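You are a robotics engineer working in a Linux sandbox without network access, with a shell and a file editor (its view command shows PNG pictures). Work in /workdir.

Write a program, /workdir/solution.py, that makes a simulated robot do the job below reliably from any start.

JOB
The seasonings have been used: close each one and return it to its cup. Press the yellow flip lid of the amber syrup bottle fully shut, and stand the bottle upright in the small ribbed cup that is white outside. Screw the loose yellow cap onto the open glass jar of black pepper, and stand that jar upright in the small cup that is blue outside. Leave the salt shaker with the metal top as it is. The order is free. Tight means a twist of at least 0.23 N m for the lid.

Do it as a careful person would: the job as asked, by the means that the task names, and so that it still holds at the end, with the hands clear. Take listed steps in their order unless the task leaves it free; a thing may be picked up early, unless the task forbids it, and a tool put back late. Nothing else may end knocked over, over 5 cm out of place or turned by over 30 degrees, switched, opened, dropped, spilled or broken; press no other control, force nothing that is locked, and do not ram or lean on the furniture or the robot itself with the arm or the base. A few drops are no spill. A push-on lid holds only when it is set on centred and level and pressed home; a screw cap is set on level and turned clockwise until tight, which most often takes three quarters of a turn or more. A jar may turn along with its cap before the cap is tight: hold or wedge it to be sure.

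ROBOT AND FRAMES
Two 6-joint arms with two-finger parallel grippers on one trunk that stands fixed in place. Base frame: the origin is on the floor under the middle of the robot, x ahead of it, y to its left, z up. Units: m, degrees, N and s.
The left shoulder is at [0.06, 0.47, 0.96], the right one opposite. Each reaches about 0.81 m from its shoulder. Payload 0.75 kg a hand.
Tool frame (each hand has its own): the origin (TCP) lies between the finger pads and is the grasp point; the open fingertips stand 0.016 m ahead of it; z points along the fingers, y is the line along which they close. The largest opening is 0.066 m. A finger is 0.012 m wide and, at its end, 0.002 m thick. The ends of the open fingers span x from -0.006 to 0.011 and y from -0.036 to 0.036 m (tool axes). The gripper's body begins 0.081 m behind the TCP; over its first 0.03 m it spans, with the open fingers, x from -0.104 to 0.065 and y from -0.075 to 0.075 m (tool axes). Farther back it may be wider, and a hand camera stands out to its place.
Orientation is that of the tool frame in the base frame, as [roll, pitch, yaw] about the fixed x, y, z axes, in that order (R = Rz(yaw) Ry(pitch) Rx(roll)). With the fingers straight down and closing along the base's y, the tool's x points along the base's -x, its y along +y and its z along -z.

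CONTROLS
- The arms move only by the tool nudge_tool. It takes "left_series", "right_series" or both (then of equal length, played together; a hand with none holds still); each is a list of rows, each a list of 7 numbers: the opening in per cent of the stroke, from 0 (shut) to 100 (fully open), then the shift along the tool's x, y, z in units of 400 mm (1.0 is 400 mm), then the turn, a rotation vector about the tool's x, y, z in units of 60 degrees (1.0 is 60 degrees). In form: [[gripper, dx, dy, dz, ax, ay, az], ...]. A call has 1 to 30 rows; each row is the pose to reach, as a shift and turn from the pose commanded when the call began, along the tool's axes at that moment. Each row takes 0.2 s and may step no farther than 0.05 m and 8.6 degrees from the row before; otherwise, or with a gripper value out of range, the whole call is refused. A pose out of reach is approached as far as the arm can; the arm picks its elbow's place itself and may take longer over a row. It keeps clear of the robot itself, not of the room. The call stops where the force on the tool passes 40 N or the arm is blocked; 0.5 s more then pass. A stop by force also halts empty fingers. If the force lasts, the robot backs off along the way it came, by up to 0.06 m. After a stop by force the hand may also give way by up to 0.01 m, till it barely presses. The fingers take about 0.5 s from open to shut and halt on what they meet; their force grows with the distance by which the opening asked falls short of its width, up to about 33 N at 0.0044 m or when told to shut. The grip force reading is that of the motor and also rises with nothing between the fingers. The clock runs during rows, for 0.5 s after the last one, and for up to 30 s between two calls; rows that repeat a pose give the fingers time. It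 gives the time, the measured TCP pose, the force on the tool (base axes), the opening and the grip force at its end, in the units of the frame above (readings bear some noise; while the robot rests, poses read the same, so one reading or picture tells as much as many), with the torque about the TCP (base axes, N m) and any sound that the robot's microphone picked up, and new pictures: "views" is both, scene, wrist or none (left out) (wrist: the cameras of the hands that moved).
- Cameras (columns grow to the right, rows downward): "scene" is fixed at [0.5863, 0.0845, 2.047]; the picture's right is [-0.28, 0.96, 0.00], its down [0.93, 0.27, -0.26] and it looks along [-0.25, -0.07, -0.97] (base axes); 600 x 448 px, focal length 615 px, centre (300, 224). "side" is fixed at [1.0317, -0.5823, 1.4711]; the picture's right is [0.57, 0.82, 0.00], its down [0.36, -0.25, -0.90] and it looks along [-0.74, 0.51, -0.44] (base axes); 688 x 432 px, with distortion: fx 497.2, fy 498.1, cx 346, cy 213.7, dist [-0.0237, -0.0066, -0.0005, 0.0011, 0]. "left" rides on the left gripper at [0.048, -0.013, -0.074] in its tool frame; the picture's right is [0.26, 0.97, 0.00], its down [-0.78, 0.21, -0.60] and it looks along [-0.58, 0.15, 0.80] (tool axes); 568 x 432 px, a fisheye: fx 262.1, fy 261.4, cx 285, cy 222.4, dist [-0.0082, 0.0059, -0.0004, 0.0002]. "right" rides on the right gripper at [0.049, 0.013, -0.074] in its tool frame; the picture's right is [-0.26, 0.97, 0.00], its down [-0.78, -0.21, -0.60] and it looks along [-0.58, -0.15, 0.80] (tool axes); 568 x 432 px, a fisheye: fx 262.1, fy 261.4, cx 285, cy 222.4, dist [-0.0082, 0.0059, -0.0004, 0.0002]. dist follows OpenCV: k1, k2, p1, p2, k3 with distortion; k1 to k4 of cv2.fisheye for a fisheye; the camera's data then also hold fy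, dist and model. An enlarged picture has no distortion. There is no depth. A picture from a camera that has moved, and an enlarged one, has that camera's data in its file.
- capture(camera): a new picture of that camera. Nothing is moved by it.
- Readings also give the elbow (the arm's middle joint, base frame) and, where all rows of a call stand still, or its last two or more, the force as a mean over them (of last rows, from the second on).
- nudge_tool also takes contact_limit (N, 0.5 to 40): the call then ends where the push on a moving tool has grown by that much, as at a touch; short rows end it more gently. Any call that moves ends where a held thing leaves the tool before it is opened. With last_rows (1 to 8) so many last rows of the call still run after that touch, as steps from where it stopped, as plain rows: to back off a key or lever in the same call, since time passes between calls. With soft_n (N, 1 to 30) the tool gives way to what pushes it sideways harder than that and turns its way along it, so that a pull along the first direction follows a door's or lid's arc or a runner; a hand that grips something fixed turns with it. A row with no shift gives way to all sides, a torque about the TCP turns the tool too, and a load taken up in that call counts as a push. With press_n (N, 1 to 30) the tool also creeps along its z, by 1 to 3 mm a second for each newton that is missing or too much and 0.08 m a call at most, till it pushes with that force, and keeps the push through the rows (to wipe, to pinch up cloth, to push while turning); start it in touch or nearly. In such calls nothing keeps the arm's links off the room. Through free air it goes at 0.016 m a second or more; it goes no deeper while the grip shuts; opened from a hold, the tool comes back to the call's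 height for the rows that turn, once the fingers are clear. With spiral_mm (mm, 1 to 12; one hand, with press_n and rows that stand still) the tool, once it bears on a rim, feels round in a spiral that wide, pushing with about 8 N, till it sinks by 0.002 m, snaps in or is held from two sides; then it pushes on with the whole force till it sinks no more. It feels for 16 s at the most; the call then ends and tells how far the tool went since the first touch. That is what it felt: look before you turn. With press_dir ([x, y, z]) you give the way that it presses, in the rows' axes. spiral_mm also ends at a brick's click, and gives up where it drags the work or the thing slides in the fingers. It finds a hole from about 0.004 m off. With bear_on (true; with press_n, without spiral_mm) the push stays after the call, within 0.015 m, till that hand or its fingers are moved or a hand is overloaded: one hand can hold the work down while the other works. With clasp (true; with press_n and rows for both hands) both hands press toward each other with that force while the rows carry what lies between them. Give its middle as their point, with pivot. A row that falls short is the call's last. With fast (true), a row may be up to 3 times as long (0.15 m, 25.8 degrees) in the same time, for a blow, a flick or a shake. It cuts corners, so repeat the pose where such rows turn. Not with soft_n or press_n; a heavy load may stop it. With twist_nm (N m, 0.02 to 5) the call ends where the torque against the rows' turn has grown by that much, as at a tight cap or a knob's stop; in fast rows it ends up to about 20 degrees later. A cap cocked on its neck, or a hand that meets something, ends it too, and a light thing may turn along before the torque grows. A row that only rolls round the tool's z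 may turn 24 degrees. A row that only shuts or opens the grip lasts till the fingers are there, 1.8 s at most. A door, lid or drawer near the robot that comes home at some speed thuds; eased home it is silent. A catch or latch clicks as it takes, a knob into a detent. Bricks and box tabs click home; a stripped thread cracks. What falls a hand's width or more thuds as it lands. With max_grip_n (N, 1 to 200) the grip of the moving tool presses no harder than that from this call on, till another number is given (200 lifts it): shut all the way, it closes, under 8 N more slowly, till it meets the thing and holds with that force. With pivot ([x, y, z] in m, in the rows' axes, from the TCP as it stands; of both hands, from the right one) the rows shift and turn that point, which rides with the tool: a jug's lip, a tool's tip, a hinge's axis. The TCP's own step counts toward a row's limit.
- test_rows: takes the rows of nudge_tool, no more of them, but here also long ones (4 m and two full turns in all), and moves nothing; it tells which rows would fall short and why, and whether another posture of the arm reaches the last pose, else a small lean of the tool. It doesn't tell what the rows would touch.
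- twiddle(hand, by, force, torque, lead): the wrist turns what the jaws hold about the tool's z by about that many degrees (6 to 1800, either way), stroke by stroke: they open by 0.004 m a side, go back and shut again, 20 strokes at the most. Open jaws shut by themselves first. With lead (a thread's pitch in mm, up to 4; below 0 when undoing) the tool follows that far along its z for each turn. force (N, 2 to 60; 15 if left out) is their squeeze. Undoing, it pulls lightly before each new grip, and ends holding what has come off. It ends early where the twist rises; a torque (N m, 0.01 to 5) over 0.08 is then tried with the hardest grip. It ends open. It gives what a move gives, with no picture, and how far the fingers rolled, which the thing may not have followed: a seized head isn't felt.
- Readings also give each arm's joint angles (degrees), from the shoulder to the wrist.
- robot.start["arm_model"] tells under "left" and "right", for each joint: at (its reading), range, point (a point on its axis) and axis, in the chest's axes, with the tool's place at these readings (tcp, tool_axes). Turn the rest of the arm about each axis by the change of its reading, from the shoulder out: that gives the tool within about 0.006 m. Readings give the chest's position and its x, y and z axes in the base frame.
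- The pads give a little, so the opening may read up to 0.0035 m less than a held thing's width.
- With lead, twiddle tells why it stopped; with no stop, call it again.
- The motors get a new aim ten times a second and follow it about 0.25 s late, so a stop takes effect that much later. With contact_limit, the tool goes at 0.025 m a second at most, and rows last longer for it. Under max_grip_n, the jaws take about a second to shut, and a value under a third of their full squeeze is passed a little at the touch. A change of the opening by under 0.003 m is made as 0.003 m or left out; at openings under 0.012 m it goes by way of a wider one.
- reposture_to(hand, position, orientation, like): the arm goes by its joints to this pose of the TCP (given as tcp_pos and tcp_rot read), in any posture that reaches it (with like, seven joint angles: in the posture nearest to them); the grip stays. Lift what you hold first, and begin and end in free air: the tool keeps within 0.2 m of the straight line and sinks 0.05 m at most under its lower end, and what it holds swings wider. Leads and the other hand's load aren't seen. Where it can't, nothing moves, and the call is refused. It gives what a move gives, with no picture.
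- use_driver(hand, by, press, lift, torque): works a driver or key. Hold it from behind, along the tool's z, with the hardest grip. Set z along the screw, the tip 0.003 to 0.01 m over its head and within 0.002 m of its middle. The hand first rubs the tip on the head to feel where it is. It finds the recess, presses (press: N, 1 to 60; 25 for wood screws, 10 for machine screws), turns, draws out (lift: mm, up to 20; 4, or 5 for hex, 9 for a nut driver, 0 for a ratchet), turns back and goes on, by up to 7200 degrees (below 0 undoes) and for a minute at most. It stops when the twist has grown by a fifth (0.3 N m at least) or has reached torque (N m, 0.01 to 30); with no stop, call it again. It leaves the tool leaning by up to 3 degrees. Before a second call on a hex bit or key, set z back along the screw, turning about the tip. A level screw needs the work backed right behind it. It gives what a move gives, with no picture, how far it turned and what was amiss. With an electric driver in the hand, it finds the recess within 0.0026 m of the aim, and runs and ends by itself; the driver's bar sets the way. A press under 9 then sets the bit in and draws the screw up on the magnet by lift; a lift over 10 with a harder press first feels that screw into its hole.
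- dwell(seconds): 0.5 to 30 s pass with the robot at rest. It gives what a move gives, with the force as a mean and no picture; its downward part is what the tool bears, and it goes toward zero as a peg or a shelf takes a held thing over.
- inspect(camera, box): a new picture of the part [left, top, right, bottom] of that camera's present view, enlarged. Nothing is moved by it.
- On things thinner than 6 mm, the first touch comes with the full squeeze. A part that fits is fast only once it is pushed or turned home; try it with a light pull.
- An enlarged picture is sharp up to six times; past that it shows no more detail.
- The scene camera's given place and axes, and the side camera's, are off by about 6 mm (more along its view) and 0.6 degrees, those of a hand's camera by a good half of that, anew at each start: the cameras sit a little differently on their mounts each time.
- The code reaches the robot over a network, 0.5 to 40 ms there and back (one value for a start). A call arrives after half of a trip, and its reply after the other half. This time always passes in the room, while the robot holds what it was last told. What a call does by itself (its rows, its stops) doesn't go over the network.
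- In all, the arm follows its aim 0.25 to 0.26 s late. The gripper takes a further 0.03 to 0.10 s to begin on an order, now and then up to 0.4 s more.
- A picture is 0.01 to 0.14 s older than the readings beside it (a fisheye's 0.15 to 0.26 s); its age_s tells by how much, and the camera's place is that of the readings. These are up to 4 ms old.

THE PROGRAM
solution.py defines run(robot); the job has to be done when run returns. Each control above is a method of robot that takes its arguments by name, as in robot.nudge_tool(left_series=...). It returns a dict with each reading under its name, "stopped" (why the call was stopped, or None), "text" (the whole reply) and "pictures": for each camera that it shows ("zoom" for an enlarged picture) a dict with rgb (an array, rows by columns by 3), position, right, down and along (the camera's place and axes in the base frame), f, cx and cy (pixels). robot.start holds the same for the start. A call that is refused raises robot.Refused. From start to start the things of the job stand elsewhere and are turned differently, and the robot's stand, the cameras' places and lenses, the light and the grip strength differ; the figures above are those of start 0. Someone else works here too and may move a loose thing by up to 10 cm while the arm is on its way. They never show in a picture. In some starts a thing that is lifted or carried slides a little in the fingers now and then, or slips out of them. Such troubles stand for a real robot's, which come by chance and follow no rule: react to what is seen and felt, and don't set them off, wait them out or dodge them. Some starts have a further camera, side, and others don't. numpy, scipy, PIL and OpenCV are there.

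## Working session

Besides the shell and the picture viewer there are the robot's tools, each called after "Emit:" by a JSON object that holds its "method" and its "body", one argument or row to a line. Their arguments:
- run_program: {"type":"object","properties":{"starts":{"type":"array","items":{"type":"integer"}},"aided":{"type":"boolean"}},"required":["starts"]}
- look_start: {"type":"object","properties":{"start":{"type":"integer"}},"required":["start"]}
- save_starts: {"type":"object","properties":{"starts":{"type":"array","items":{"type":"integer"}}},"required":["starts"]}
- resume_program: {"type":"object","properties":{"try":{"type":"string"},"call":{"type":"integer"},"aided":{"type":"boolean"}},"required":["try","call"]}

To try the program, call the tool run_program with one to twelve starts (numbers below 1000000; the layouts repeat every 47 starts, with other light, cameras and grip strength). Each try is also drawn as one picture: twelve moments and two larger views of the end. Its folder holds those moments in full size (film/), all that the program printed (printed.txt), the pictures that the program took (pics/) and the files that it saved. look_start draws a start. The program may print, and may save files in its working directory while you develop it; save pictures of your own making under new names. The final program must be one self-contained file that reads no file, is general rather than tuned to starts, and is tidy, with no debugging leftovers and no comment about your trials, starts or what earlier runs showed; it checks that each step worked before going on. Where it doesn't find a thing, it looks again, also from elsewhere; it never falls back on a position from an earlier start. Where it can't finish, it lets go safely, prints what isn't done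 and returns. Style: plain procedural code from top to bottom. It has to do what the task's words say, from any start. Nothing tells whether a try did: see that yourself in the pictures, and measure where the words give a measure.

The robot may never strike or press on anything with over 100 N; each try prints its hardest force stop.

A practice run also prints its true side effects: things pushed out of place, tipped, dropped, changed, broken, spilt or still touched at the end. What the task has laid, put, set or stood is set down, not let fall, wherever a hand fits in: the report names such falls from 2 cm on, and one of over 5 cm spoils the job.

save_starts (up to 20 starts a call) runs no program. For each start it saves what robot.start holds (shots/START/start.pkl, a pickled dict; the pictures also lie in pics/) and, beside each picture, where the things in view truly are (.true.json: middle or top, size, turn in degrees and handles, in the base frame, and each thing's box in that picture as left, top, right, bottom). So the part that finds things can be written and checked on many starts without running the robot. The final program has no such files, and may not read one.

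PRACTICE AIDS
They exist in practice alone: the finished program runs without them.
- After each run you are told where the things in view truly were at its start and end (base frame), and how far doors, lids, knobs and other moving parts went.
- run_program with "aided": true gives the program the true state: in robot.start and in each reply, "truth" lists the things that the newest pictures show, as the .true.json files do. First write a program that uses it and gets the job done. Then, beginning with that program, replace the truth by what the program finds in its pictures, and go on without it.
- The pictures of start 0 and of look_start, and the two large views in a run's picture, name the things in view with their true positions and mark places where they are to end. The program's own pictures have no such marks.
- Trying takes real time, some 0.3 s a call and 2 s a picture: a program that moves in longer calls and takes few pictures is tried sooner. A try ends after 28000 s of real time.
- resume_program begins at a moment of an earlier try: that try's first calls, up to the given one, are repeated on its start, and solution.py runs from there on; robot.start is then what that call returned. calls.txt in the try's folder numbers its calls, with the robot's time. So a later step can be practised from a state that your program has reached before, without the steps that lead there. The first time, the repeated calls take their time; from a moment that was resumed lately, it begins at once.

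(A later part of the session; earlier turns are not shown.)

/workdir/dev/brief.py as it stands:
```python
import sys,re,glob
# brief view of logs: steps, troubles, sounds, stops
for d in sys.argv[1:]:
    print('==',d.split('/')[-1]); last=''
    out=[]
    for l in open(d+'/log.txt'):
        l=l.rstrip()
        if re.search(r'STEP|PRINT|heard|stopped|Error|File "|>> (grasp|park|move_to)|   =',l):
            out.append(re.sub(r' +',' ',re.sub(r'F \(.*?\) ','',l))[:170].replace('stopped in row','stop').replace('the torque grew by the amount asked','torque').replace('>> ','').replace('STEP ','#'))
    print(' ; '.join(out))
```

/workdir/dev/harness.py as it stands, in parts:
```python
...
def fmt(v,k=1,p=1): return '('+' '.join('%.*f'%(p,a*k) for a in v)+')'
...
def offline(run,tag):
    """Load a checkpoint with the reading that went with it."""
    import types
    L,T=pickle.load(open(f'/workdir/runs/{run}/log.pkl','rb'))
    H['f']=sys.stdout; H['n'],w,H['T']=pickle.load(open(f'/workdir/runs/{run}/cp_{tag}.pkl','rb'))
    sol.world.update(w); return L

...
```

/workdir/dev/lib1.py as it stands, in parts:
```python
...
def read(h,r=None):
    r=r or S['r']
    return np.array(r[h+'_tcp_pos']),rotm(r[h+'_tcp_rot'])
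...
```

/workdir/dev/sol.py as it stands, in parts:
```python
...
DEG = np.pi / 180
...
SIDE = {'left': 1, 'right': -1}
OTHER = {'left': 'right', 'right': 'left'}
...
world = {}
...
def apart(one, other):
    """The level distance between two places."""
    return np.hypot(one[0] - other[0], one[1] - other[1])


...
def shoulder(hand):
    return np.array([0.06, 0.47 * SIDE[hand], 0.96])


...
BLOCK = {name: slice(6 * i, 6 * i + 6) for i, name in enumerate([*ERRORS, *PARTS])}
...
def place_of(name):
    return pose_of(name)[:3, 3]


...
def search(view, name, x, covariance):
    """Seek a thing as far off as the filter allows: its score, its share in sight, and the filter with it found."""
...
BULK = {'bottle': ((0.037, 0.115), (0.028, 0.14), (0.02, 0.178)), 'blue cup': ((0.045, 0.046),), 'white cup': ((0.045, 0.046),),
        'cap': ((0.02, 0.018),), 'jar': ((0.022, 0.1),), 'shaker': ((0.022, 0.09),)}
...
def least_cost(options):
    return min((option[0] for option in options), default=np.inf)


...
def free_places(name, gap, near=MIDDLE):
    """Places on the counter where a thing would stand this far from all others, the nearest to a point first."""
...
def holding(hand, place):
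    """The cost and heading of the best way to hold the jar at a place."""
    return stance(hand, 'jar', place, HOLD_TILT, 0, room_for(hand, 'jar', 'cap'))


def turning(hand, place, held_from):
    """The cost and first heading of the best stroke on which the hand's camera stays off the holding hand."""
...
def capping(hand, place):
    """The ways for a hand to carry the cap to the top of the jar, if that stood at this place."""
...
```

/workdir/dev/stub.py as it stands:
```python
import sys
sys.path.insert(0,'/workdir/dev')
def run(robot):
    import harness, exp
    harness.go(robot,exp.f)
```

Emit:
{"method": "run_program", "body": {
  "starts": [60,61,66,67]
}}

```text
start 60: the program ran to its end; ended at 346 s after 214 calls; force stops 0; side effects: none; picture: runs/032_start60/film.png
truly, at the start (base frame, m): cane syrup bottle flip lid middle [0.591, -0.229, 1.102], turned to 80.0 degrees (shut 0.0, open 150.0); cane syrup bottle middle [0.61, -0.233, 0.998], turned 78.0 degrees; fat dish top [0.446, -0.223, 0.923], turned -161.0 degrees; spice jar middle [0.366, 0.019, 0.965], turned 63.0 degrees; ramekin top [0.46, 0.226, 0.923], turned -90.0 degrees; salt shaker middle [0.5, -0.474, 0.959], turned -90.0 degrees; drippings dish middle [0.446, -0.223, 0.938], turned -161.0 degrees; ramekin middle [0.46, 0.226, 0.938], turned -90.0 degrees
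truly, at the end (base frame, m): cane syrup bottle flip lid middle [0.45, -0.221, 1.094], turned to -0.0 degrees (shut 0.0, open 150.0); cane syrup bottle middle [0.449, -0.221, 1.006], turned 88.0 degrees; fat dish top [0.446, -0.223, 0.923], turned -161.0 degrees; spice jar middle [0.46, 0.225, 0.973], turned 87.0 degrees; ramekin top [0.46, 0.226, 0.923], turned -90.0 degrees; salt shaker middle [0.5, -0.474, 0.959], turned -90.0 degrees; lid middle [0.46, 0.225, 1.018], turned 28.0 degrees; ramekin middle [0.46, 0.226, 0.938], turned -90.0 degrees; drippings dish middle [0.446, -0.223, 0.938], turned -161.0 degrees
truly, parts that move: cane syrup bottle flip lid turns from 0 (shut) to 150 (open) degrees: 80 at the start, -0 to 80 on the way, -0 at the end

start 61: the program ran to its end; ended at 344 s after 209 calls; force stops 0; side effects: none; picture: runs/032_start61/film.png
truly, at the start (base frame, m): cane syrup bottle flip lid middle [0.44, -0.05, 1.102], turned to 80.0 degrees (shut 0.0, open 150.0); cane syrup bottle middle [0.434, -0.068, 0.998], turned -17.0 degrees; fat dish top [0.465, -0.248, 0.923], turned 50.0 degrees; spice jar middle [0.398, 0.05, 0.965], turned -128.0 degrees; ramekin top [0.377, 0.318, 0.923], turned 163.0 degrees; salt shaker middle [0.366, -0.4, 0.959], turned -90.0 degrees; ramekin middle [0.377, 0.318, 0.938], turned 163.0 degrees; drippings dish middle [0.465, -0.248, 0.938], turned 50.0 degrees; lid middle [0.366, 0.19, 0.924], turned -90.0 degrees
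truly, at the end (base frame, m): cane syrup bottle flip lid middle [0.465, -0.247, 1.094], turned to -0.0 degrees (shut 0.0, open 150.0); cane syrup bottle middle [0.466, -0.247, 1.006], turned -35.0 degrees; fat dish top [0.465, -0.248, 0.923], turned 50.0 degrees; spice jar middle [0.379, 0.318, 0.973], turned -102.0 degrees; ramekin top [0.377, 0.318, 0.923], turned 163.0 degrees; lid middle [0.379, 0.318, 1.018], turned 58.0 degrees; salt shaker middle [0.366, -0.4, 0.959], turned -90.0 degrees; ramekin middle [0.377, 0.318, 0.938], turned 163.0 degrees; drippings dish middle [0.465, -0.248, 0.938], turned 50.0 degrees
truly, parts that move: cane syrup bottle flip lid turns from 0 (shut) to 150 (open) degrees: 80 at the start, -0 to 80 on the way, -0 at the end

start 66: the program ran to its end; ended at 306 s after 178 calls; force stops 0; side effects: none; picture: runs/032_start66/film.png
truly, at the start (base frame, m): cane syrup bottle flip lid middle [0.402, 0.098, 1.102], turned to 80.0 degrees (shut 0.0, open 150.0); cane syrup bottle middle [0.409, 0.08, 0.998], turned 20.0 degrees; fat dish top [0.416, -0.28, 0.923], turned 51.0 degrees; spice jar middle [0.351, 0.168, 0.965], turned -171.0 degrees; ramekin top [0.388, 0.349, 0.923], turned -52.0 degrees; salt shaker middle [0.45, -0.392, 0.959], turned -90.0 degrees; ramekin middle [0.388, 0.349, 0.938], turned -52.0 degrees; drippings dish middle [0.416, -0.28, 0.938], turned 51.0 degrees; lid middle [0.45, 0.198, 0.924], turned -90.0 degrees; disposer button middle [0.628, -0.642, 0.933], slid to -0.0 (shut 0.0, open 0.006)
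truly, at the end (base frame, m): cane syrup bottle flip lid middle [0.418, -0.281, 1.094], turned to -0.0 degrees (shut 0.0, open 150.0); cane syrup bottle middle [0.418, -0.281, 1.006], turned -18.0 degrees; fat dish top [0.416, -0.28, 0.923], turned 52.0 degrees; spice jar middle [0.39, 0.348, 0.973], turned -150.0 degrees; ramekin top [0.388, 0.349, 0.923], turned -52.0 degrees; lid middle [0.39, 0.348, 1.018], turned 20.0 degrees; salt shaker middle [0.45, -0.392, 0.959], turned -90.0 degrees; ramekin middle [0.388, 0.349, 0.938], turned -52.0 degrees; drippings dish middle [0.416, -0.28, 0.938], turned 52.0 degrees; disposer button middle [0.628, -0.642, 0.933], slid to -0.0 (shut 0.0, open 0.006); soap pump middle [0.634, -0.762, 1.053], slid to -0.0 (shut 0.0, open 0.014)
truly, parts that move: cane syrup bottle flip lid turns from 0 (shut) to 150 (open) degrees: 80 at the start, -0 to 80 on the way, -0 at the end; disposer button slides from 0 (shut) to 6 (open) mm: -0 at the start, -0 to -0 on the way, -0 at the end; soap spout collar turns from 0 (shut) to 60 (open) degrees: 0 at the start, 0 to 0 on the way, 0 at the end; soap pump slides from 0 (shut) to 14 (open) mm: -0 at the start, -0 to -0 on the way, -0 at the end

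start 67: the program ran to its end; ended at 356 s after 215 calls; force stops 0; side effects: none; picture: runs/032_start67/film.png
truly, at the start (base frame, m): cane syrup bottle flip lid middle [0.563, -0.211, 1.102], turned to 80.0 degrees (shut 0.0, open 150.0); cane syrup bottle middle [0.565, -0.23, 0.998], turned 7.0 degrees; fat dish top [0.518, -0.354, 0.923], turned -67.0 degrees; spice jar middle [0.322, 0.032, 0.965], turned -53.0 degrees; ramekin top [0.519, 0.308, 0.923], turned 162.0 degrees; salt shaker middle [0.45, -0.48, 0.959], turned -90.0 degrees; drippings dish middle [0.518, -0.354, 0.938], turned -67.0 degrees; ramekin middle [0.519, 0.308, 0.938], turned 162.0 degrees
truly, at the end (base frame, m): cane syrup bottle flip lid middle [0.52, -0.356, 1.094], turned to -0.0 degrees (shut 0.0, open 150.0); cane syrup bottle middle [0.52, -0.355, 1.006], turned -5.0 degrees; fat dish top [0.518, -0.354, 0.923], turned -67.0 degrees; spice jar middle [0.52, 0.307, 0.973], turned -12.0 degrees; ramekin top [0.519, 0.308, 0.923], turned 162.0 degrees; salt shaker middle [0.45, -0.48, 0.959], turned -90.0 degrees; lid middle [0.52, 0.307, 1.018], turned 34.0 degrees; drippings dish middle [0.518, -0.354, 0.938], turned -67.0 degrees; ramekin middle [0.519, 0.308, 0.938], turned 162.0 degrees
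truly, parts that move: cane syrup bottle flip lid turns from 0 (shut) to 150 (open) degrees: 80 at the start, -0 to 80 on the way, -0 at the end
```

View /workdir/runs/032_start67/film.png

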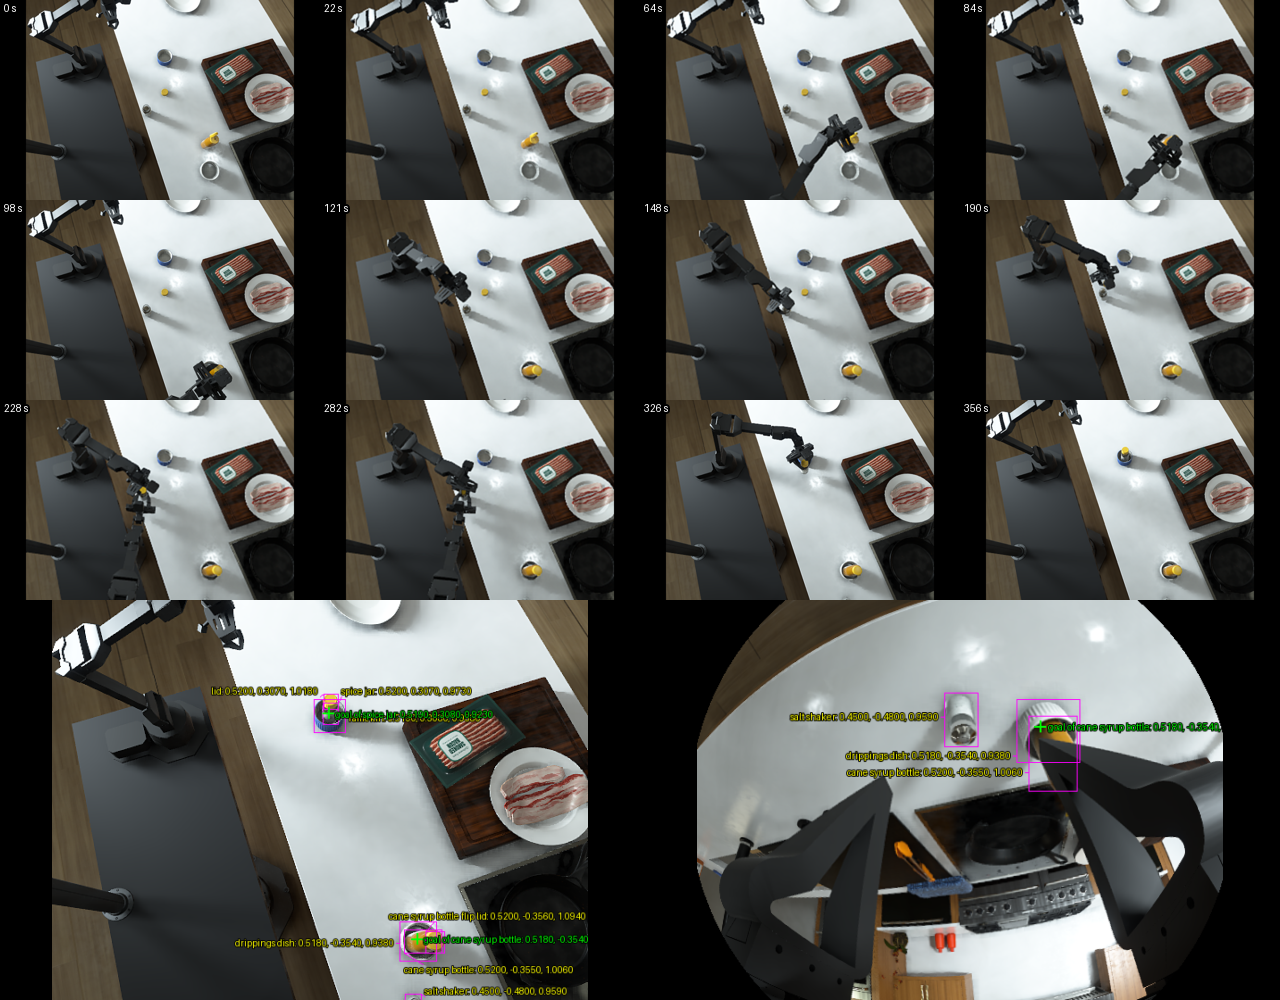

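```bash
cd /workdir; cat runs/032_*/printed.txt; cp dev/stub.py solution.py; du -sh runs; df -h /workdir | tail -1
```

```text
2.2G	runs
/dev/vda        252G  4.2G   78G   6% /
```

Emit:
{"method": "run_program", "body": {
  "starts": [95,96,97,98,99,100,101,102,103,104,105,110]
}}

```text
start 95: the program ran to its end; ended at 347 s after 206 calls; force stops 0; side effects: none; picture: runs/033_start95/film.png
truly, at the start (base frame, m): cane syrup bottle flip lid middle [0.429, -0.134, 1.102], turned to 80.0 degrees (shut 0.0, open 150.0); cane syrup bottle middle [0.447, -0.14, 0.998], turned 73.0 degrees; fat dish top [0.475, -0.356, 0.923], turned 66.0 degrees; spice jar middle [0.437, 0.008, 0.965], turned -168.0 degrees; ramekin top [0.521, 0.182, 0.923], turned 43.0 degrees; salt shaker middle [0.45, -0.506, 0.959], turned -90.0 degrees; drippings dish middle [0.475, -0.356, 0.938], turned 66.0 degrees; ramekin middle [0.521, 0.182, 0.938], turned 43.0 degrees
truly, at the end (base frame, m): cane syrup bottle flip lid middle [0.475, -0.358, 1.094], turned to -0.0 degrees (shut 0.0, open 150.0); cane syrup bottle middle [0.475, -0.358, 1.006], turned 51.0 degrees; fat dish top [0.475, -0.356, 0.923], turned 66.0 degrees; spice jar middle [0.523, 0.183, 0.973], turned -149.0 degrees; ramekin top [0.521, 0.182, 0.923], turned 43.0 degrees; salt shaker middle [0.45, -0.506, 0.959], turned -90.0 degrees; drippings dish middle [0.475, -0.356, 0.938], turned 66.0 degrees; lid middle [0.523, 0.183, 1.018], turned 36.0 degrees; ramekin middle [0.521, 0.182, 0.938], turned 43.0 degrees
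truly, parts that move: cane syrup bottle flip lid turns from 0 (shut) to 150 (open) degrees: 80 at the start, -0 to 80 on the way, -0 at the end

start 96: the program ran to its end; ended at 384 s after 229 calls; force stops 0; side effects: none; picture: runs/033_start96/film.png
truly, at the start (base frame, m): cane syrup bottle flip lid middle [0.498, -0.08, 1.102], turned to 80.0 degrees (shut 0.0, open 150.0); cane syrup bottle middle [0.491, -0.098, 0.998], turned -22.0 degrees; fat dish top [0.4, -0.264, 0.923], turned 177.0 degrees; spice jar middle [0.427, 0.115, 0.965], turned -93.0 degrees; ramekin top [0.395, 0.252, 0.923], turned 125.0 degrees; salt shaker middle [0.5, -0.39, 0.959], turned -90.0 degrees; drippings dish middle [0.4, -0.264, 0.938], turned 177.0 degrees; ramekin middle [0.395, 0.252, 0.938], turned 125.0 degrees; lid middle [0.5, 0.2, 0.924], turned -90.0 degrees
truly, at the end (base frame, m): cane syrup bottle flip lid middle [0.402, -0.262, 1.094], turned to -0.0 degrees (shut 0.0, open 150.0); cane syrup bottle middle [0.402, -0.262, 1.006], turned -32.0 degrees; fat dish top [0.4, -0.264, 0.923], turned 178.0 degrees; spice jar middle [0.396, 0.253, 0.973], turned -80.0 degrees; ramekin top [0.395, 0.252, 0.923], turned 125.0 degrees; lid middle [0.396, 0.253, 1.018], turned 6.0 degrees; salt shaker middle [0.5, -0.39, 0.959], turned -90.0 degrees; drippings dish middle [0.4, -0.264, 0.938], turned 178.0 degrees; ramekin middle [0.395, 0.252, 0.938], turned 125.0 degrees
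truly, parts that move: cane syrup bottle flip lid turns from 0 (shut) to 150 (open) degrees: 80 at the start, -0 to 80 on the way, -0 at the end
Starting afresh: the jar does not come to stand

start 97: the program ran to its end; ended at 382 s after 223 calls; force stops 0; side effects: none; picture: runs/033_start97/film.png
truly, at the start (base frame, m): cane syrup bottle flip lid middle [0.545, 0.029, 1.102], turned to 80.0 degrees (shut 0.0, open 150.0); cane syrup bottle middle [0.535, 0.013, 0.998], turned -33.0 degrees; fat dish top [0.458, -0.223, 0.923], turned -72.0 degrees; spice jar middle [0.403, 0.04, 0.965], turned -111.0 degrees; ramekin top [0.43, 0.333, 0.923], turned -19.0 degrees; ramekin middle [0.43, 0.333, 0.938], turned -19.0 degrees; salt shaker middle [0.571, -0.4, 0.959], turned -90.0 degrees; drippings dish middle [0.458, -0.223, 0.938], turned -72.0 degrees
truly, at the end (base frame, m): cane syrup bottle flip lid middle [0.462, -0.221, 1.094], turned to -0.0 degrees (shut 0.0, open 150.0); cane syrup bottle middle [0.462, -0.221, 1.006], turned -47.0 degrees; fat dish top [0.458, -0.223, 0.923], turned -72.0 degrees; spice jar middle [0.432, 0.331, 0.973], turned -80.0 degrees; ramekin top [0.43, 0.333, 0.923], turned -19.0 degrees; lid middle [0.432, 0.331, 1.018], turned 28.0 degrees; ramekin middle [0.43, 0.333, 0.938], turned -19.0 degrees; salt shaker middle [0.571, -0.4, 0.959], turned -90.0 degrees; drippings dish middle [0.458, -0.223, 0.938], turned -72.0 degrees
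truly, parts that move: cane syrup bottle flip lid turns from 0 (shut) to 150 (open) degrees: 80 at the start, -0 to 80 on the way, -0 at the end

start 98: the program ran to its end; ended at 344 s after 205 calls; force stops 0; side effects: none; picture: runs/033_start98/film.png
truly, at the start (base frame, m): cane syrup bottle flip lid middle [0.388, -0.162, 1.102], turned to 80.0 degrees (shut 0.0, open 150.0); cane syrup bottle middle [0.384, -0.143, 0.998], turned -169.0 degrees; fat dish top [0.5, -0.186, 0.923], turned -140.0 degrees; spice jar middle [0.466, -0.052, 0.965], turned -159.0 degrees; ramekin top [0.442, 0.173, 0.923], turned -35.0 degrees; salt shaker middle [0.5, -0.522, 0.959], turned -90.0 degrees; ramekin middle [0.442, 0.173, 0.938], turned -35.0 degrees; drippings dish middle [0.5, -0.186, 0.938], turned -140.0 degrees
truly, at the end (base frame, m): cane syrup bottle flip lid middle [0.5, -0.186, 1.094], turned to -0.0 degrees (shut 0.0, open 150.0); cane syrup bottle middle [0.5, -0.186, 1.006], turned 179.0 degrees; fat dish top [0.5, -0.186, 0.923], turned -140.0 degrees; spice jar middle [0.445, 0.171, 0.973], turned -97.0 degrees; ramekin top [0.442, 0.173, 0.923], turned -35.0 degrees; salt shaker middle [0.5, -0.522, 0.959], turned -90.0 degrees; lid middle [0.445, 0.171, 1.018], turned -3.0 degrees; ramekin middle [0.442, 0.173, 0.938], turned -35.0 degrees; drippings dish middle [0.5, -0.186, 0.938], turned -140.0 degrees
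truly, parts that move: cane syrup bottle flip lid turns from 0 (shut) to 150 (open) degrees: 80 at the start, -0 to 80 on the way, -0 at the end

start 99: the program ran to its end; ended at 287 s after 153 calls; force stops 0; side effects: none; picture: runs/033_start99/film.png
truly, at the start (base frame, m): cane syrup bottle flip lid middle [0.447, -0.109, 1.102], turned to 80.0 degrees (shut 0.0, open 150.0); cane syrup bottle middle [0.465, -0.103, 0.998], turned 107.0 degrees; fat dish top [0.505, -0.226, 0.923], turned 139.0 degrees; spice jar middle [0.463, 0.041, 0.965], turned -68.0 degrees; ramekin top [0.584, 0.379, 0.923], turned -32.0 degrees; salt shaker middle [0.534, -0.35, 0.959], turned -90.0 degrees; ramekin middle [0.584, 0.379, 0.938], turned -32.0 degrees; drippings dish middle [0.505, -0.226, 0.938], turned 139.0 degrees; lid middle [0.534, 0.24, 0.924], turned -90.0 degrees
truly, at the end (base frame, m): cane syrup bottle flip lid middle [0.506, -0.224, 1.094], turned to -0.0 degrees (shut 0.0, open 150.0); cane syrup bottle middle [0.506, -0.224, 1.006], turned 93.0 degrees; fat dish top [0.505, -0.226, 0.923], turned 139.0 degrees; spice jar middle [0.328, -0.126, 0.965], turned -87.0 degrees; ramekin top [0.584, 0.379, 0.923], turned -32.0 degrees; salt shaker middle [0.534, -0.35, 0.959], turned -90.0 degrees; ramekin middle [0.584, 0.379, 0.938], turned -32.0 degrees; drippings dish middle [0.505, -0.226, 0.938], turned 139.0 degrees; lid middle [0.534, 0.24, 0.924], turned -90.0 degrees
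truly, parts that move: cane syrup bottle flip lid turns from 0 (shut) to 150 (open) degrees: 80 at the start, -0 to 80 on the way, -0 at the end
Starting afresh: neither hand can carry the cap
Starting afresh: neither hand can carry the cap
Starting afresh: neither hand can carry the cap
Starting afresh: neither hand can carry the cap
Not done: the jar's cap is not tight
Not done: the jar is not in the blue cup

start 100: the program ran to its end; ended at 381 s after 223 calls; force stops 0; side effects: none; picture: runs/033_start100/film.png
truly, at the start (base frame, m): cane syrup bottle flip lid middle [0.521, 0.083, 1.102], turned to 80.0 degrees (shut 0.0, open 150.0); cane syrup bottle middle [0.524, 0.064, 0.998], turned 10.0 degrees; fat dish top [0.539, -0.187, 0.923], turned 23.0 degrees; spice jar middle [0.44, 0.156, 0.965], turned -131.0 degrees; ramekin top [0.381, 0.287, 0.923], turned -86.0 degrees; ramekin middle [0.381, 0.287, 0.938], turned -86.0 degrees; salt shaker middle [0.5, -0.358, 0.959], turned -90.0 degrees; lid middle [0.5, 0.232, 0.924], turned -90.0 degrees; drippings dish middle [0.539, -0.187, 0.938], turned 23.0 degrees
truly, at the end (base frame, m): cane syrup bottle flip lid middle [0.539, -0.185, 1.094], turned to -0.0 degrees (shut 0.0, open 150.0); cane syrup bottle middle [0.539, -0.185, 1.006], turned -16.0 degrees; fat dish top [0.539, -0.187, 0.923], turned 23.0 degrees; spice jar middle [0.381, 0.287, 0.973], turned -121.0 degrees; ramekin top [0.381, 0.287, 0.923], turned -86.0 degrees; lid middle [0.381, 0.287, 1.018], turned 8.0 degrees; salt shaker middle [0.5, -0.358, 0.959], turned -90.0 degrees; ramekin middle [0.381, 0.287, 0.938], turned -86.0 degrees; drippings dish middle [0.539, -0.187, 0.938],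 turned 23.0 degrees
truly, parts that move: cane syrup bottle flip lid turns from 0 (shut) to 150 (open) degrees: 80 at the start, -0 to 80 on the way, -0 at the end

start 101: the program ran to its end; ended at 348 s after 203 calls; force stops 0; side effects: none; picture: runs/033_start101/film.png
truly, at the start (base frame, m): cane syrup bottle flip lid middle [0.519, -0.046, 1.102], turned to 80.0 degrees (shut 0.0, open 150.0); cane syrup bottle middle [0.526, -0.028, 0.998], turned 159.0 degrees; fat dish top [0.487, -0.217, 0.923], turned 58.0 degrees; spice jar middle [0.381, -0.023, 0.965], turned -124.0 degrees; ramekin top [0.359, 0.348, 0.923], turned -25.0 degrees; salt shaker middle [0.387, -0.4, 0.959], turned -90.0 degrees; ramekin middle [0.359, 0.348, 0.938], turned -25.0 degrees; lid middle [0.387, 0.19, 0.924], turned -90.0 degrees; drippings dish middle [0.487, -0.217, 0.938], turned 58.0 degrees
truly, at the end (base frame, m): cane syrup bottle flip lid middle [0.489, -0.215, 1.094], turned to -0.0 degrees (shut 0.0, open 150.0); cane syrup bottle middle [0.489, -0.215, 1.006], turned 146.0 degrees; fat dish top [0.487, -0.217, 0.923], turned 58.0 degrees; spice jar middle [0.362, 0.349, 0.973], turned -91.0 degrees; ramekin top [0.359, 0.348, 0.923], turned -25.0 degrees; lid middle [0.362, 0.349, 1.018], turned 85.0 degrees; salt shaker middle [0.387, -0.4, 0.959], turned -90.0 degrees; ramekin middle [0.359, 0.348, 0.938], turned -25.0 degrees; drippings dish middle [0.487, -0.217, 0.938], turned 58.0 degrees
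truly, parts that move: cane syrup bottle flip lid turns from 0 (shut) to 150 (open) degrees: 80 at the start, -0 to 80 on the way, -0 at the end

start 102: the program ran to its end; ended at 366 s after 212 calls; force stops 0; side effects: none; picture: runs/033_start102/film.png
truly, at the start (base frame, m): cane syrup bottle flip lid middle [0.534, -0.052, 1.102], turned to 80.0 degrees (shut 0.0, open 150.0); cane syrup bottle middle [0.52, -0.065, 0.998], turned -48.0 degrees; fat dish top [0.476, -0.224, 0.923], turned -46.0 degrees; spice jar middle [0.471, 0.027, 0.965], turned 52.0 degrees; ramekin top [0.41, 0.287, 0.923], turned -90.0 degrees; salt shaker middle [0.45, -0.413, 0.959], turned -90.0 degrees; ramekin middle [0.41, 0.287, 0.938], turned -90.0 degrees; drippings dish middle [0.476, -0.224, 0.938], turned -46.0 degrees; lid middle [0.45, 0.177, 0.924], turned -90.0 degrees
truly, at the end (base frame, m): cane syrup bottle flip lid middle [0.475, -0.222, 1.094], turned to -0.0 degrees (shut 0.0, open 150.0); cane syrup bottle middle [0.475, -0.222, 1.006], turned -59.0 degrees; fat dish top [0.476, -0.224, 0.923], turned -46.0 degrees; spice jar middle [0.412, 0.287, 0.973], turned 72.0 degrees; ramekin top [0.41, 0.287, 0.923], turned -90.0 degrees; lid middle [0.412, 0.287, 1.018], turned 19.0 degrees; salt shaker middle [0.45, -0.413, 0.959], turned -90.0 degrees; ramekin middle [0.41, 0.287, 0.938], turned -90.0 degrees; drippings dish middle [0.476, -0.224, 0.938], turned -46.0 degrees
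truly, parts that move: cane syrup bottle flip lid turns from 0 (shut) to 150 (open) degrees: 80 at the start, -0 to 80 on the way, -0 at the end

start 103: the program ran to its end; ended at 317 s after 181 calls; force stops 0; side effects: none; picture: runs/033_start103/film.png
truly, at the start (base frame, m): cane syrup bottle flip lid middle [0.487, -0.027, 1.102], turned to 80.0 degrees (shut 0.0, open 150.0); cane syrup bottle middle [0.504, -0.036, 0.998], turned 63.0 degrees; fat dish top [0.384, -0.019, 0.923], turned 110.0 degrees; spice jar middle [0.336, 0.195, 0.965], turned -172.0 degrees; ramekin top [0.543, 0.458, 0.923], turned 145.0 degrees; salt shaker middle [0.45, -0.287, 0.959], turned -90.0 degrees; lid middle [0.45, 0.303, 0.924], turned -90.0 degrees; soap spout collar middle [0.634, -0.646, 1.031], turned to 0.0 degrees (shut 0.0, open 60.0); soap pump middle [0.634, -0.662, 1.053], slid to -0.0 (shut 0.0, open 0.014); disposer button middle [0.628, -0.542, 0.933], slid to -0.0 (shut 0.0, open 0.006); ramekin middle [0.543, 0.458, 0.938], turned 145.0 degrees; drippings dish middle [0.384, -0.019, 0.938], turned 110.0 degrees
truly, at the end (base frame, m): cane syrup bottle flip lid middle [0.383, -0.017, 1.094], turned to -0.0 degrees (shut 0.0, open 150.0); cane syrup bottle middle [0.382, -0.017, 1.006], turned 87.0 degrees; fat dish top [0.384, -0.019, 0.923], turned 110.0 degrees; spice jar middle [0.544, 0.457, 0.973], turned -127.0 degrees; ramekin top [0.543, 0.458, 0.923], turned 145.0 degrees; lid middle [0.544, 0.457, 1.018], turned 31.0 degrees; salt shaker middle [0.45, -0.287, 0.959], turned -90.0 degrees; ramekin middle [0.543, 0.458, 0.938], turned 145.0 degrees; soap pump middle [0.634, -0.662, 1.053], slid to -0.0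 (shut 0.0, open 0.014); soap spout collar middle [0.634, -0.646, 1.031], turned to 0.0 degrees (shut 0.0, open 60.0); disposer button middle [0.628, -0.542, 0.933], slid to -0.0 (shut 0.0, open 0.006)
truly, parts that move: cane syrup bottle flip lid turns from 0 (shut) to 150 (open) degrees: 80 at the start, -0 to 80 on the way, -0 at the end; soap spout collar turns from 0 (shut) to 60 (open) degrees: 0 at the start, 0 to 0 on the way, 0 at the end; soap pump slides from 0 (shut) to 14 (open) mm: -0 at the start, -0 to -0 on the way, -0 at the end; disposer button slides from 0 (shut) to 6 (open) mm: -0 at the start, -0 to -0 on the way, -0 at the end

start 104: the program ran to its end; ended at 399 s after 214 calls; force stops 0; side effects: none; picture: runs/033_start104/film.png
truly, at the start (base frame, m): cane syrup bottle flip lid middle [0.428, 0.135, 1.102], turned to 80.0 degrees (shut 0.0, open 150.0); cane syrup bottle middle [0.418, 0.151, 0.998], turned -150.0 degrees; fat dish top [0.343, -0.098, 0.923], turned 58.0 degrees; spice jar middle [0.534, 0.195, 0.965], turned -175.0 degrees; ramekin top [0.41, 0.432, 0.923], turned -90.0 degrees; salt shaker middle [0.45, -0.268, 0.959], turned -90.0 degrees; ramekin middle [0.41, 0.432, 0.938], turned -90.0 degrees; lid middle [0.45, 0.322, 0.924], turned -90.0 degrees; drippings dish middle [0.343, -0.098, 0.938], turned 58.0 degrees
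truly, at the end (base frame, m): cane syrup bottle flip lid middle [0.344, -0.098, 1.094], turned to -0.0 degrees (shut 0.0, open 150.0); cane syrup bottle middle [0.344, -0.099, 1.006], turned -172.0 degrees; fat dish top [0.343, -0.098, 0.923], turned 58.0 degrees; spice jar middle [0.409, 0.429, 0.973], turned -147.0 degrees; ramekin top [0.41, 0.432, 0.923], turned -90.0 degrees; lid middle [0.409, 0.429, 1.018], turned 39.0 degrees; ramekin middle [0.41, 0.432, 0.938], turned -90.0 degrees; salt shaker middle [0.45, -0.268, 0.959], turned -90.0 degrees; drippings dish middle [0.343, -0.098, 0.938], turned 58.0 degrees
truly, parts that move: cane syrup bottle flip lid turns from 0 (shut) to 150 (open) degrees: 80 at the start, -0 to 80 on the way, -0 at the end

start 105: the program ran to its end; ended at 340 s after 201 calls; force stops 0; side effects: none; picture: runs/033_start105/film.png
truly, at the start (base frame, m): cane syrup bottle flip lid middle [0.591, -0.176, 1.102], turned to 80.0 degrees (shut 0.0, open 150.0); cane syrup bottle middle [0.597, -0.158, 0.998], turned 163.0 degrees; fat dish top [0.566, -0.31, 0.923], turned 39.0 degrees; spice jar middle [0.386, 0.025, 0.965], turned -29.0 degrees; ramekin top [0.585, 0.171, 0.923], turned -98.0 degrees; salt shaker middle [0.5, -0.523, 0.959], turned -90.0 degrees; drippings dish middle [0.566, -0.31, 0.938], turned 39.0 degrees
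truly, at the end (base frame, m): cane syrup bottle flip lid middle [0.57, -0.308, 1.094], turned to -0.0 degrees (shut 0.0, open 150.0); cane syrup bottle middle [0.569, -0.309, 1.006], turned 150.0 degrees; fat dish top [0.567, -0.31, 0.923], turned 39.0 degrees; spice jar middle [0.586, 0.171, 0.973], turned -10.0 degrees; ramekin top [0.585, 0.171, 0.923], turned -98.0 degrees; salt shaker middle [0.5, -0.523, 0.959], turned -90.0 degrees; drippings dish middle [0.567, -0.31, 0.938], turned 39.0 degrees; lid middle [0.586, 0.171, 1.018], turned 17.0 degrees
truly, parts that move: cane syrup bottle flip lid turns from 0 (shut) to 150 (open) degrees: 80 at the start, -0 to 80 on the way, -0 at the end

start 110: the program ran to its end; ended at 350 s after 214 calls; force stops 0; side effects: none; picture: runs/033_start110/film.png
truly, at the start (base frame, m): cane syrup bottle flip lid middle [0.596, -0.168, 1.102], turned to 80.0 degrees (shut 0.0, open 150.0); cane syrup bottle middle [0.613, -0.176, 0.998], turned 65.0 degrees; fat dish top [0.453, -0.383, 0.923], turned -7.0 degrees; spice jar middle [0.491, -0.068, 0.965], turned 70.0 degrees; ramekin top [0.508, 0.311, 0.923], turned 15.0 degrees; drippings dish middle [0.453, -0.383, 0.938], turned -7.0 degrees; salt shaker middle [0.5, -0.507, 0.959], turned -90.0 degrees; ramekin middle [0.508, 0.311, 0.938], turned 15.0 degrees
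truly, at the end (base frame, m): cane syrup bottle flip lid middle [0.455, -0.383, 1.094], turned to -0.0 degrees (shut 0.0, open 150.0); cane syrup bottle middle [0.455, -0.383, 1.006], turned 49.0 degrees; spice jar middle [0.51, 0.31, 0.973], turned 112.0 degrees; ramekin top [0.508, 0.311, 0.923], turned 15.0 degrees; lid middle [0.51, 0.31, 1.018], turned 28.0 degrees; salt shaker middle [0.5, -0.507, 0.959], turned -90.0 degrees; drippings dish middle [0.453, -0.383, 0.938], turned -7.0 degrees; ramekin middle [0.508, 0.311, 0.938], turned 15.0 degrees
truly, parts that move: cane syrup bottle flip lid turns from 0 (shut) to 150 (open) degrees: 80 at the start, -0 to 80 on the way, -0 at the end; disposer button slides from 0 (shut) to 6 (open) mm: -0 at the start, -0 to -0 on the way, -0 at the end
```

```bash
cd /workdir; for d in runs/033_*; do echo "== $d: $(cat $d/printed.txt | tr '\n' ';' | cut -c1-600) $(grep -c look_on $d/log.txt)"; done
```

```text
== runs/033_start100:  0
== runs/033_start101:  0
== runs/033_start102:  0
== runs/033_start103:  0
== runs/033_start104:  1
== runs/033_start105:  0
== runs/033_start110:  0
== runs/033_start95:  0
== runs/033_start96: Starting afresh: the jar does not come to stand; 0
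== runs/033_start97:  0
== runs/033_start98:  0
== runs/033_start99: Starting afresh: neither hand can carry the cap;Starting afresh: neither hand can carry the cap;Starting afresh: neither hand can carry the cap;Starting afresh: neither hand can carry the cap;Not done: the jar's cap is not tight;Not done: the jar is not in the blue cup; 0
```

```bash
cd /workdir; python dev/brief.py runs/033_start99 | cut -c1-900; grep -v '^  ' runs/033_start96/log.txt | grep -B22 -A12 PRINT | cut -c1-200
```

```text
== 033_start99
[21] #lid ; [29] nudge r 19 (474.6 -98.6 1113.5) Mz -0.1 j6 1 w0.0 heard: click ; [33] = 0.3979332551130971 ; [33] #bottle ; [34] move_to bottle ; [35] grasp right bottle 42 50 ; [64] #cap on ; [65] move_to jar ; [65] grasp left jar -46 50 ; [91] move_to cap ; [91] PRINT Starting afresh: neither hand can carry the cap ; [110] #cap on ; [111] move_to jar ; [111] move_to cap ; [111] PRINT Starting afresh: neither hand can carry the cap ; [130] #cap on ; [131] move_to jar ; [131] move_to cap ; [131] PRINT Starting afresh: neither hand can carry the cap ; [150] #cap on ; [151] move_to jar ; [151] move_to cap ; [151] PRINT Starting afresh: neither hand can carry the cap ; [153] PRINT Not done: the jar's cap is not tight ; [153] PRINT Not done: the jar is not in the blue cup
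[73] >> move_to jar
[73] >> grasp left jar -44 20
[73] >> reach_round left jar -44 20
[74] nudge l 24  (416.4 130.3 1029.7) F (-6 7 -1) Mz 0.03 j6 0 w66.0 
[75] LOOK 75 left left .98/1.0 blue .82/.4 cap .94/1.0 jar .61/1.0 | err  
[76] nudge l 6  (424.9 121.1 1002.2) F (0 -1 6) Mz 0.03 j6 0 w66.0 
[77] LOOK 77 left left .98/1.0 cap .94/1.0 jar .58/1.0 | err  
[78] nudge l 5  (429.2 115.6 975.9) F (2 -2 7) Mz -0.01 j6 0 w66.0 
[79] nudge l 3  (428.8 116.1 981.2) F (-12 11 -6) Mz 0.0 j6 0 w66.0 
[80] LOOK 80 left left .98/1.0 cap .97/1.0 jar .52/1.0 | err  
[81] nudge l 7  (429.1 115.6 981.0) F (2 -2 8) Mz 0.02 j6 0 w41.3 
[82] nudge l 5  (428.8 116.5 993.4) F (-2 3 -9) Mz 0.05 j6 0 w41.1 
[83] nudge l 3  (430.2 115.7 999.7) F (-9 6 -8) Mz 0.01 j6 0 w41.1 
[84] LOOK 84 left left .96/.5 cap .98/1.0 jar .55/.8 | err  
[84] >> set_down left jar
[84] >> hover left jar 1
[85] nudge l 7  (383.7 140.0 998.1) F (15 -14 2) Mz 0.05 j6 0 w41.1 
[86] LOOK 86 left left .98/.5 blue .81/.6 cap .95/.8 jar .56/.8 | err  
[87] LOOK 87 scene bottle .79/.4 lid .54/.7 blue .90/.6 cap .97/1.0 white .58/.6 shaker .42/1.0 | err  
[87] >> lower left jar -46
[88] nudge l 5  (384.2 138.7 990.0) F (7 -5 12) Mz -0.02 j6 0 w41.1 
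[89] nudge l 6 press_n=3 (384.4 138.4 990.0) F (9 -6 14) Mz 0.02 j6 0 w41.1 
[89] PRINT Starting afresh: the jar does not come to stand
[89] >> free_hands
[89] >> park left jar
[89] >> release left jar 52
[90] nudge l 3  (382.7 138.1 986.4) F (7 -6 4) Mz 0.03 j6 0 w66.0 
[91] nudge l 9  (367.5 152.3 1033.5) F (2 -0 -9) Mz -0.02 j6 0 w66.0 
[92] nudge l 3  (367.0 152.0 1033.8) F (-1 3 -6) Mz -0.02 j6 0 w66.0 
[93] nudge l 3  (366.9 151.9 1034.0) F (-2 2 -5) Mz -0.05 j6 0 w66.0 
[94] nudge l 7  (357.7 160.8 1070.6) F (1 0 -8) Mz -0.01 j6 0 w66.0 
[95] nudge l 24  (343.7 474.4 1179.6) F (11 -2 7) Mz -0.05 j6 -1 w66.0 
[96] nudge r 3  (344.5 -468.4 1175.9) F (-4 1 -6) Mz 0.0 j6 5 w65.8 
[96] >> survey
[97] LOOK 97 scene bottle .79/.4 lid .53/.7 blue .90/1.0 cap .97/1.0 jar .52/1.0 white .57/.6 shaker .31/1.0 | err  
```

```bash
cd /workdir; cat > dev/q9.py <<'EOF'
import sys,re
for d in sys.argv[1:]:
    L=open(d+'/log.txt').read().split('\n'); out=[]; g=None
    for i,l in enumerate(L):
        m=re.search(r'nudge . (\d+) .*\((\S+) (\S+) (\S+)\) F .* w(\S+)',l)
        if m and m[1]=='7' and 35<float(m[5])<45 and 'w66' in ''.join(L[i-2:i]): g=float(m[4])
        if '>> lower' in l:
            s=[]
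            for k in L[i+1:i+12]:
                m=re.search(r'nudge . .*\((\S+) (\S+) (\S+)\) F \(\S+ \S+ (\S+)\)',k)
                if not m: break
                s.append('%.1f/%s'%(float(m[3])-g,m[4]))
            out.append(l.split()[4][0]+':'+' '.join(s))
    print(d[-3:],' | '.join(out))
EOF
python dev/q9.py runs/033_*
```

```text
Traceback (most recent call last):
  File "/workdir/dev/q9.py", line 12, in <module>
    s.append('%.1f/%s'%(float(m[3])-g,m[4]))
                        ~~~~~~~~~~~^~
TypeError: unsupported operand type(s) for -: 'float' and 'NoneType'
```

```bash
cd /workdir; sed -i "s/if m and m\[1\]=='7' and 35<float(m\[5\])<45 and 'w66' in ''.join(L\[i-2:i\]): g=float(m\[4\])/if m and float(m[5])<45 and pw>60: g=float(m[4])\n        if m: pw=float(m[5])/; s/g=None/g=None; pw=66/" dev/q9.py; python dev/q9.py runs/033_*
```

```text
Traceback (most recent call last):
  File "/workdir/dev/q9.py", line 6, in <module>
    if m and float(m[5])<45 and pw>60: g=float(m[4])
             ~~~~~^^^^^^
ValueError: could not convert string to float: 'ent'
```

```bash
cd /workdir; sed -i 's/F .\* w(\\S+)/F .* w([0-9.]+)/' dev/q9.py; python dev/q9.py runs/033_*
```

```text
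100 b:6.8/4 2.0/5 2.0/6 | j:7.9/6 0.3/13 0.3/14 | j:12.9/6 7.1/11 7.1/10
101 b:13.1/5 8.5/6 8.3/7 | j:6.0/5 1.3/11 1.3/12 | j:13.0/6 7.9/12 7.9/14
102 b:14.6/4 9.9/6 8.9/7 | j:10.9/6 5.2/6 0.1/8 0.0/8 | j:14.6/7 6.6/10 6.7/12
103 b:13.3/4 8.8/3 7.8/6 | j:14.3/6 6.9/11 6.7/15
104 b:-46.2/4 -50.4/7 -50.4/6 | j:11.0/6 1.5/8 1.4/8 | j:13.2/6 7.4/11 7.3/12
105 b:11.6/5 8.4/4 8.3/6 | j:20.3/5 11.6/11 11.5/14 | j:30.4/5 22.3/7 22.3/7
110 b:14.8/6 11.0/7 8.3/7 8.2/6 | j:1.5/5 -0.3/10 -0.3/9 | j:12.4/5 6.9/8 6.9/6
t95 b:11.6/4 7.3/7 7.4/6 | j:6.0/5 0.3/10 0.3/11 | j:14.0/5 6.8/11 6.7/14
t96 b:19.4/5 14.0/11 14.3/13 | j:9.0/12 9.0/14 | j:13.0/7 7.9/8 7.9/7
t97 b:15.9/6 11.1/4 9.3/6 9.2/7 | j:8.4/5 0.7/8 0.6/5 | j:12.9/6 8.9/10 8.9/11
t98 b:11.8/4 8.0/2 7.9/0 | j:1.2/3 -0.4/7 -0.5/8 | j:14.3/5 7.5/12 7.5/14
t99 b:17.7/4 8.4/10 8.3/13 | j:0.4/-1 -1.6/8 -1.6/8
```

```bash
cd /workdir; ls runs/033_start99/cp*; cat > dev/t15.py <<'EOF'
import sys,time; sys.path.insert(0,'/workdir/dev')
import harness,sol,pickle
from sol import *
L=harness.offline('033_start99','capon_64')
print(world['edge'],{n:place_of(n)[:2].round(3).tolist() for n in BULK})
for place in sorted(free_places('jar',0.035),key=lambda p:(p[1],p[0])):
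    if abs(place[1])<0.3:
        o=[]
        for hand in SIDE:
            if apart(place, shoulder(hand)) > 0.56: continue
            c,hf=holding(OTHER[hand],place)
            if c<np.inf:
                t=turning(hand,place,hf)[0]
                if t<np.inf: o.append('%s hold %.1f turn %.1f cap %.1f'%(hand,c,t,least_cost(capping(hand,place))))
        if o: print('%.3f %.2f'%tuple(place[:2]),o)
EOF
python dev/t15.py
```

```text
runs/033_start99/cp_bottle_33.pkl
runs/033_start99/cp_capon_110.pkl
runs/033_start99/cp_capon_130.pkl
runs/033_start99/cp_capon_150.pkl
runs/033_start99/cp_capon_64.pkl
runs/033_start99/cp_lid_21.pkl
0.30000000000000004 {'bottle': [0.518, -0.218], 'blue cup': [0.593, 0.389], 'white cup': [0.517, -0.22], 'cap': [0.543, 0.249], 'jar': [0.474, 0.048], 'shaker': [0.548, -0.345]}
0.340 -0.26 ['right hold 8.6 turn 0.3 cap inf']
0.360 -0.26 ['right hold 10.1 turn 0.3 cap inf']
0.340 -0.24 ['right hold 4.9 turn 0.2 cap inf']
0.360 -0.24 ['right hold 6.2 turn 0.3 cap inf']
0.380 -0.24 ['right hold 8.3 turn 0.6 cap inf']
0.400 -0.24 ['right hold 9.6 turn 2.7 cap inf']
0.340 -0.22 ['right hold 3.1 turn 0.2 cap inf']
0.360 -0.22 ['right hold 3.6 turn 0.2 cap inf']
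0.380 -0.22 ['right hold 4.5 turn 0.4 cap inf']
0.400 -0.22 ['right hold 5.9 turn 2.6 cap inf']
0.340 -0.20 ['right hold 2.5 turn 0.2 cap inf']
0.360 -0.20 ['right hold 2.6 turn 0.2 cap inf']
0.380 -0.20 ['right hold 3.0 turn 0.4 cap inf']
0.400 -0.20 ['right hold 3.6 turn 2.0 cap inf']
0.340 -0.18 ['right hold 2.2 turn 0.4 cap inf']
0.360 -0.18 ['right hold 2.3 turn 0.3 cap inf']
0.380 -0.18 ['right hold 2.5 turn 0.3 cap inf']
0.400 -0.18 ['right hold 2.6 turn 1.3 cap inf']
0.340 -0.16 ['right hold 2.0 turn 0.4 cap inf']
0.360 -0.16 ['right hold 2.1 turn 0.4 cap inf']
0.380 -0.16 ['right hold 2.2 turn 0.3 cap inf']
0.400 -0.16 ['right hold 2.3 turn 0.7 cap inf']
0.420 -0.16 ['right hold 2.5 turn 2.9 cap inf']
0.340 -0.14 ['right hold 1.9 turn 0.4 cap inf']
0.360 -0.14 ['right hold 1.9 turn 0.4 cap inf']
0.380 -0.14 ['right hold 2.0 turn 0.3 cap inf']
0.400 -0.14 ['right hold 2.1 turn 0.6 cap inf']
0.420 -0.14 ['right hold 2.2 turn 2.2 cap inf']
0.440 -0.14 ['right hold 2.4 turn 5.7 cap inf']
0.340 -0.12 ['right hold 1.9 turn 0.4 cap inf']
0.360 -0.12 ['right hold 1.9 turn 0.4 cap inf']
0.380 -0.12 ['right hold 1.9 turn 0.6 cap inf']
0.400 -0.12 ['right hold 2.0 turn 1.3 cap inf']
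0.420 -0.12 ['right hold 2.0 turn 2.8 cap inf']
0.440 -0.12 ['right hold 2.1 turn 6.3 cap inf']
0.340 -0.10 ['right hold 1.9 turn 0.5 cap inf']
0.360 -0.10 ['right hold 1.9 turn 0.8 cap inf']
0.380 -0.10 ['right hold 1.9 turn 1.5 cap inf']
0.400 -0.10 ['right hold 1.9 turn 2.8 cap inf']
0.420 -0.10 ['right hold 1.9 turn 5.3 cap inf']
0.340 -0.08 ['right hold 1.9 turn 1.0 cap inf']
0.360 -0.08 ['right hold 1.9 turn 1.8 cap inf']
0.380 -0.08 ['right hold 1.9 turn 3.2 cap inf']
0.400 -0.08 ['right hold 1.9 turn 5.9 cap inf']
0.340 -0.06 ['right hold 1.9 turn 2.3 cap inf']
0.360 -0.06 ['right hold 1.9 turn 3.9 cap inf']
0.380 -0.06 ['right hold 1.9 turn 7.0 cap inf']
0.340 -0.04 ['right hold 1.9 turn 5.2 cap inf']
0.360 -0.04 ['right hold 1.9 turn 9.2 cap inf']
```

```bash
cd /workdir; cat > dev/t16.py <<'EOF'
import sys,time,glob; sys.path.insert(0,'/workdir/dev')
import harness,sol,pickle
from sol import *
for d in sorted(glob.glob('/workdir/runs/033_*')):
    c=sorted(glob.glob(d+'/cp_capon*'))[-1]
    n,w,T=pickle.load(open(c,'rb'))
    print(d[-3:],*[harness.fmt(w['x'][BLOCK[h+' foot']][:3],1000)+harness.fmt(w['x'][BLOCK[h+' joints']],1/DEG) for h in SIDE],'%.3f'%w['edge'])
EOF
python dev/t16.py
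```

```text
100 (1.7 1.8 3.2)(-0.5 -0.1 0.5 1.5 -0.6 -0.6) (0.2 -4.1 -1.3)(0.8 -0.0 0.5 -1.5 -1.3 -0.1) 0.342
101 (-5.4 2.5 3.4)(-0.7 0.3 0.0 2.3 -1.4 1.3) (1.9 -0.2 4.3)(0.1 0.3 0.8 -0.0 0.2 -2.5) 0.292
102 (-2.1 2.1 5.9)(1.3 0.3 -0.1 -3.6 -2.1 -3.7) (-8.3 -5.0 -2.4)(-0.6 0.1 -0.4 0.9 -3.7 0.6) 0.300
103 (-1.3 5.8 1.9)(-0.5 0.2 -0.0 1.6 -1.7 1.9) (9.5 1.8 -0.2)(-1.3 -0.4 -0.2 2.9 2.5 0.4) 0.298
104 (-5.1 5.1 4.5)(-0.1 0.6 0.1 2.2 0.6 -5.2) (-0.7 0.6 3.6)(0.0 0.2 0.0 1.5 -0.3 1.8) 0.292
105 (1.2 5.5 3.9)(0.4 0.3 0.2 -1.2 1.9 -1.7) (-6.1 -0.3 0.3)(0.4 0.0 -0.0 -0.8 -0.9 -2.7) 0.336
110 (3.6 1.0 7.5)(0.6 0.7 0.1 -0.7 1.0 1.5) (0.5 -2.7 2.2)(0.6 0.4 -0.1 -1.3 0.2 -0.2) 0.344
t95 (5.7 -0.9 5.5)(-0.7 0.1 0.8 2.4 0.1 -2.9) (-1.7 -4.3 2.5)(0.6 0.4 -0.2 -1.1 -2.1 0.9) 0.300
t96 (-2.9 3.4 6.8)(0.6 0.4 0.4 -1.2 -0.9 -0.4) (2.3 -0.5 0.8)(0.4 0.1 0.5 -1.6 -0.6 -5.0) 0.342
t97 (0.9 0.8 5.9)(0.2 0.8 -0.4 -1.6 -1.2 2.5) (-0.1 -1.6 2.4)(0.1 0.6 0.1 -2.0 0.6 3.1) 0.296
t98 (2.0 1.2 6.7)(0.5 0.7 0.3 1.2 0.6 -1.2) (0.6 -1.3 2.0)(-0.7 0.1 0.2 2.0 -1.6 0.9) 0.344
t99 (-5.3 5.7 1.9)(-0.6 -0.3 0.7 3.2 -3.6 1.4) (9.2 -6.5 8.1)(-1.4 -0.3 1.1 6.2 -0.8 -0.6) 0.300
```

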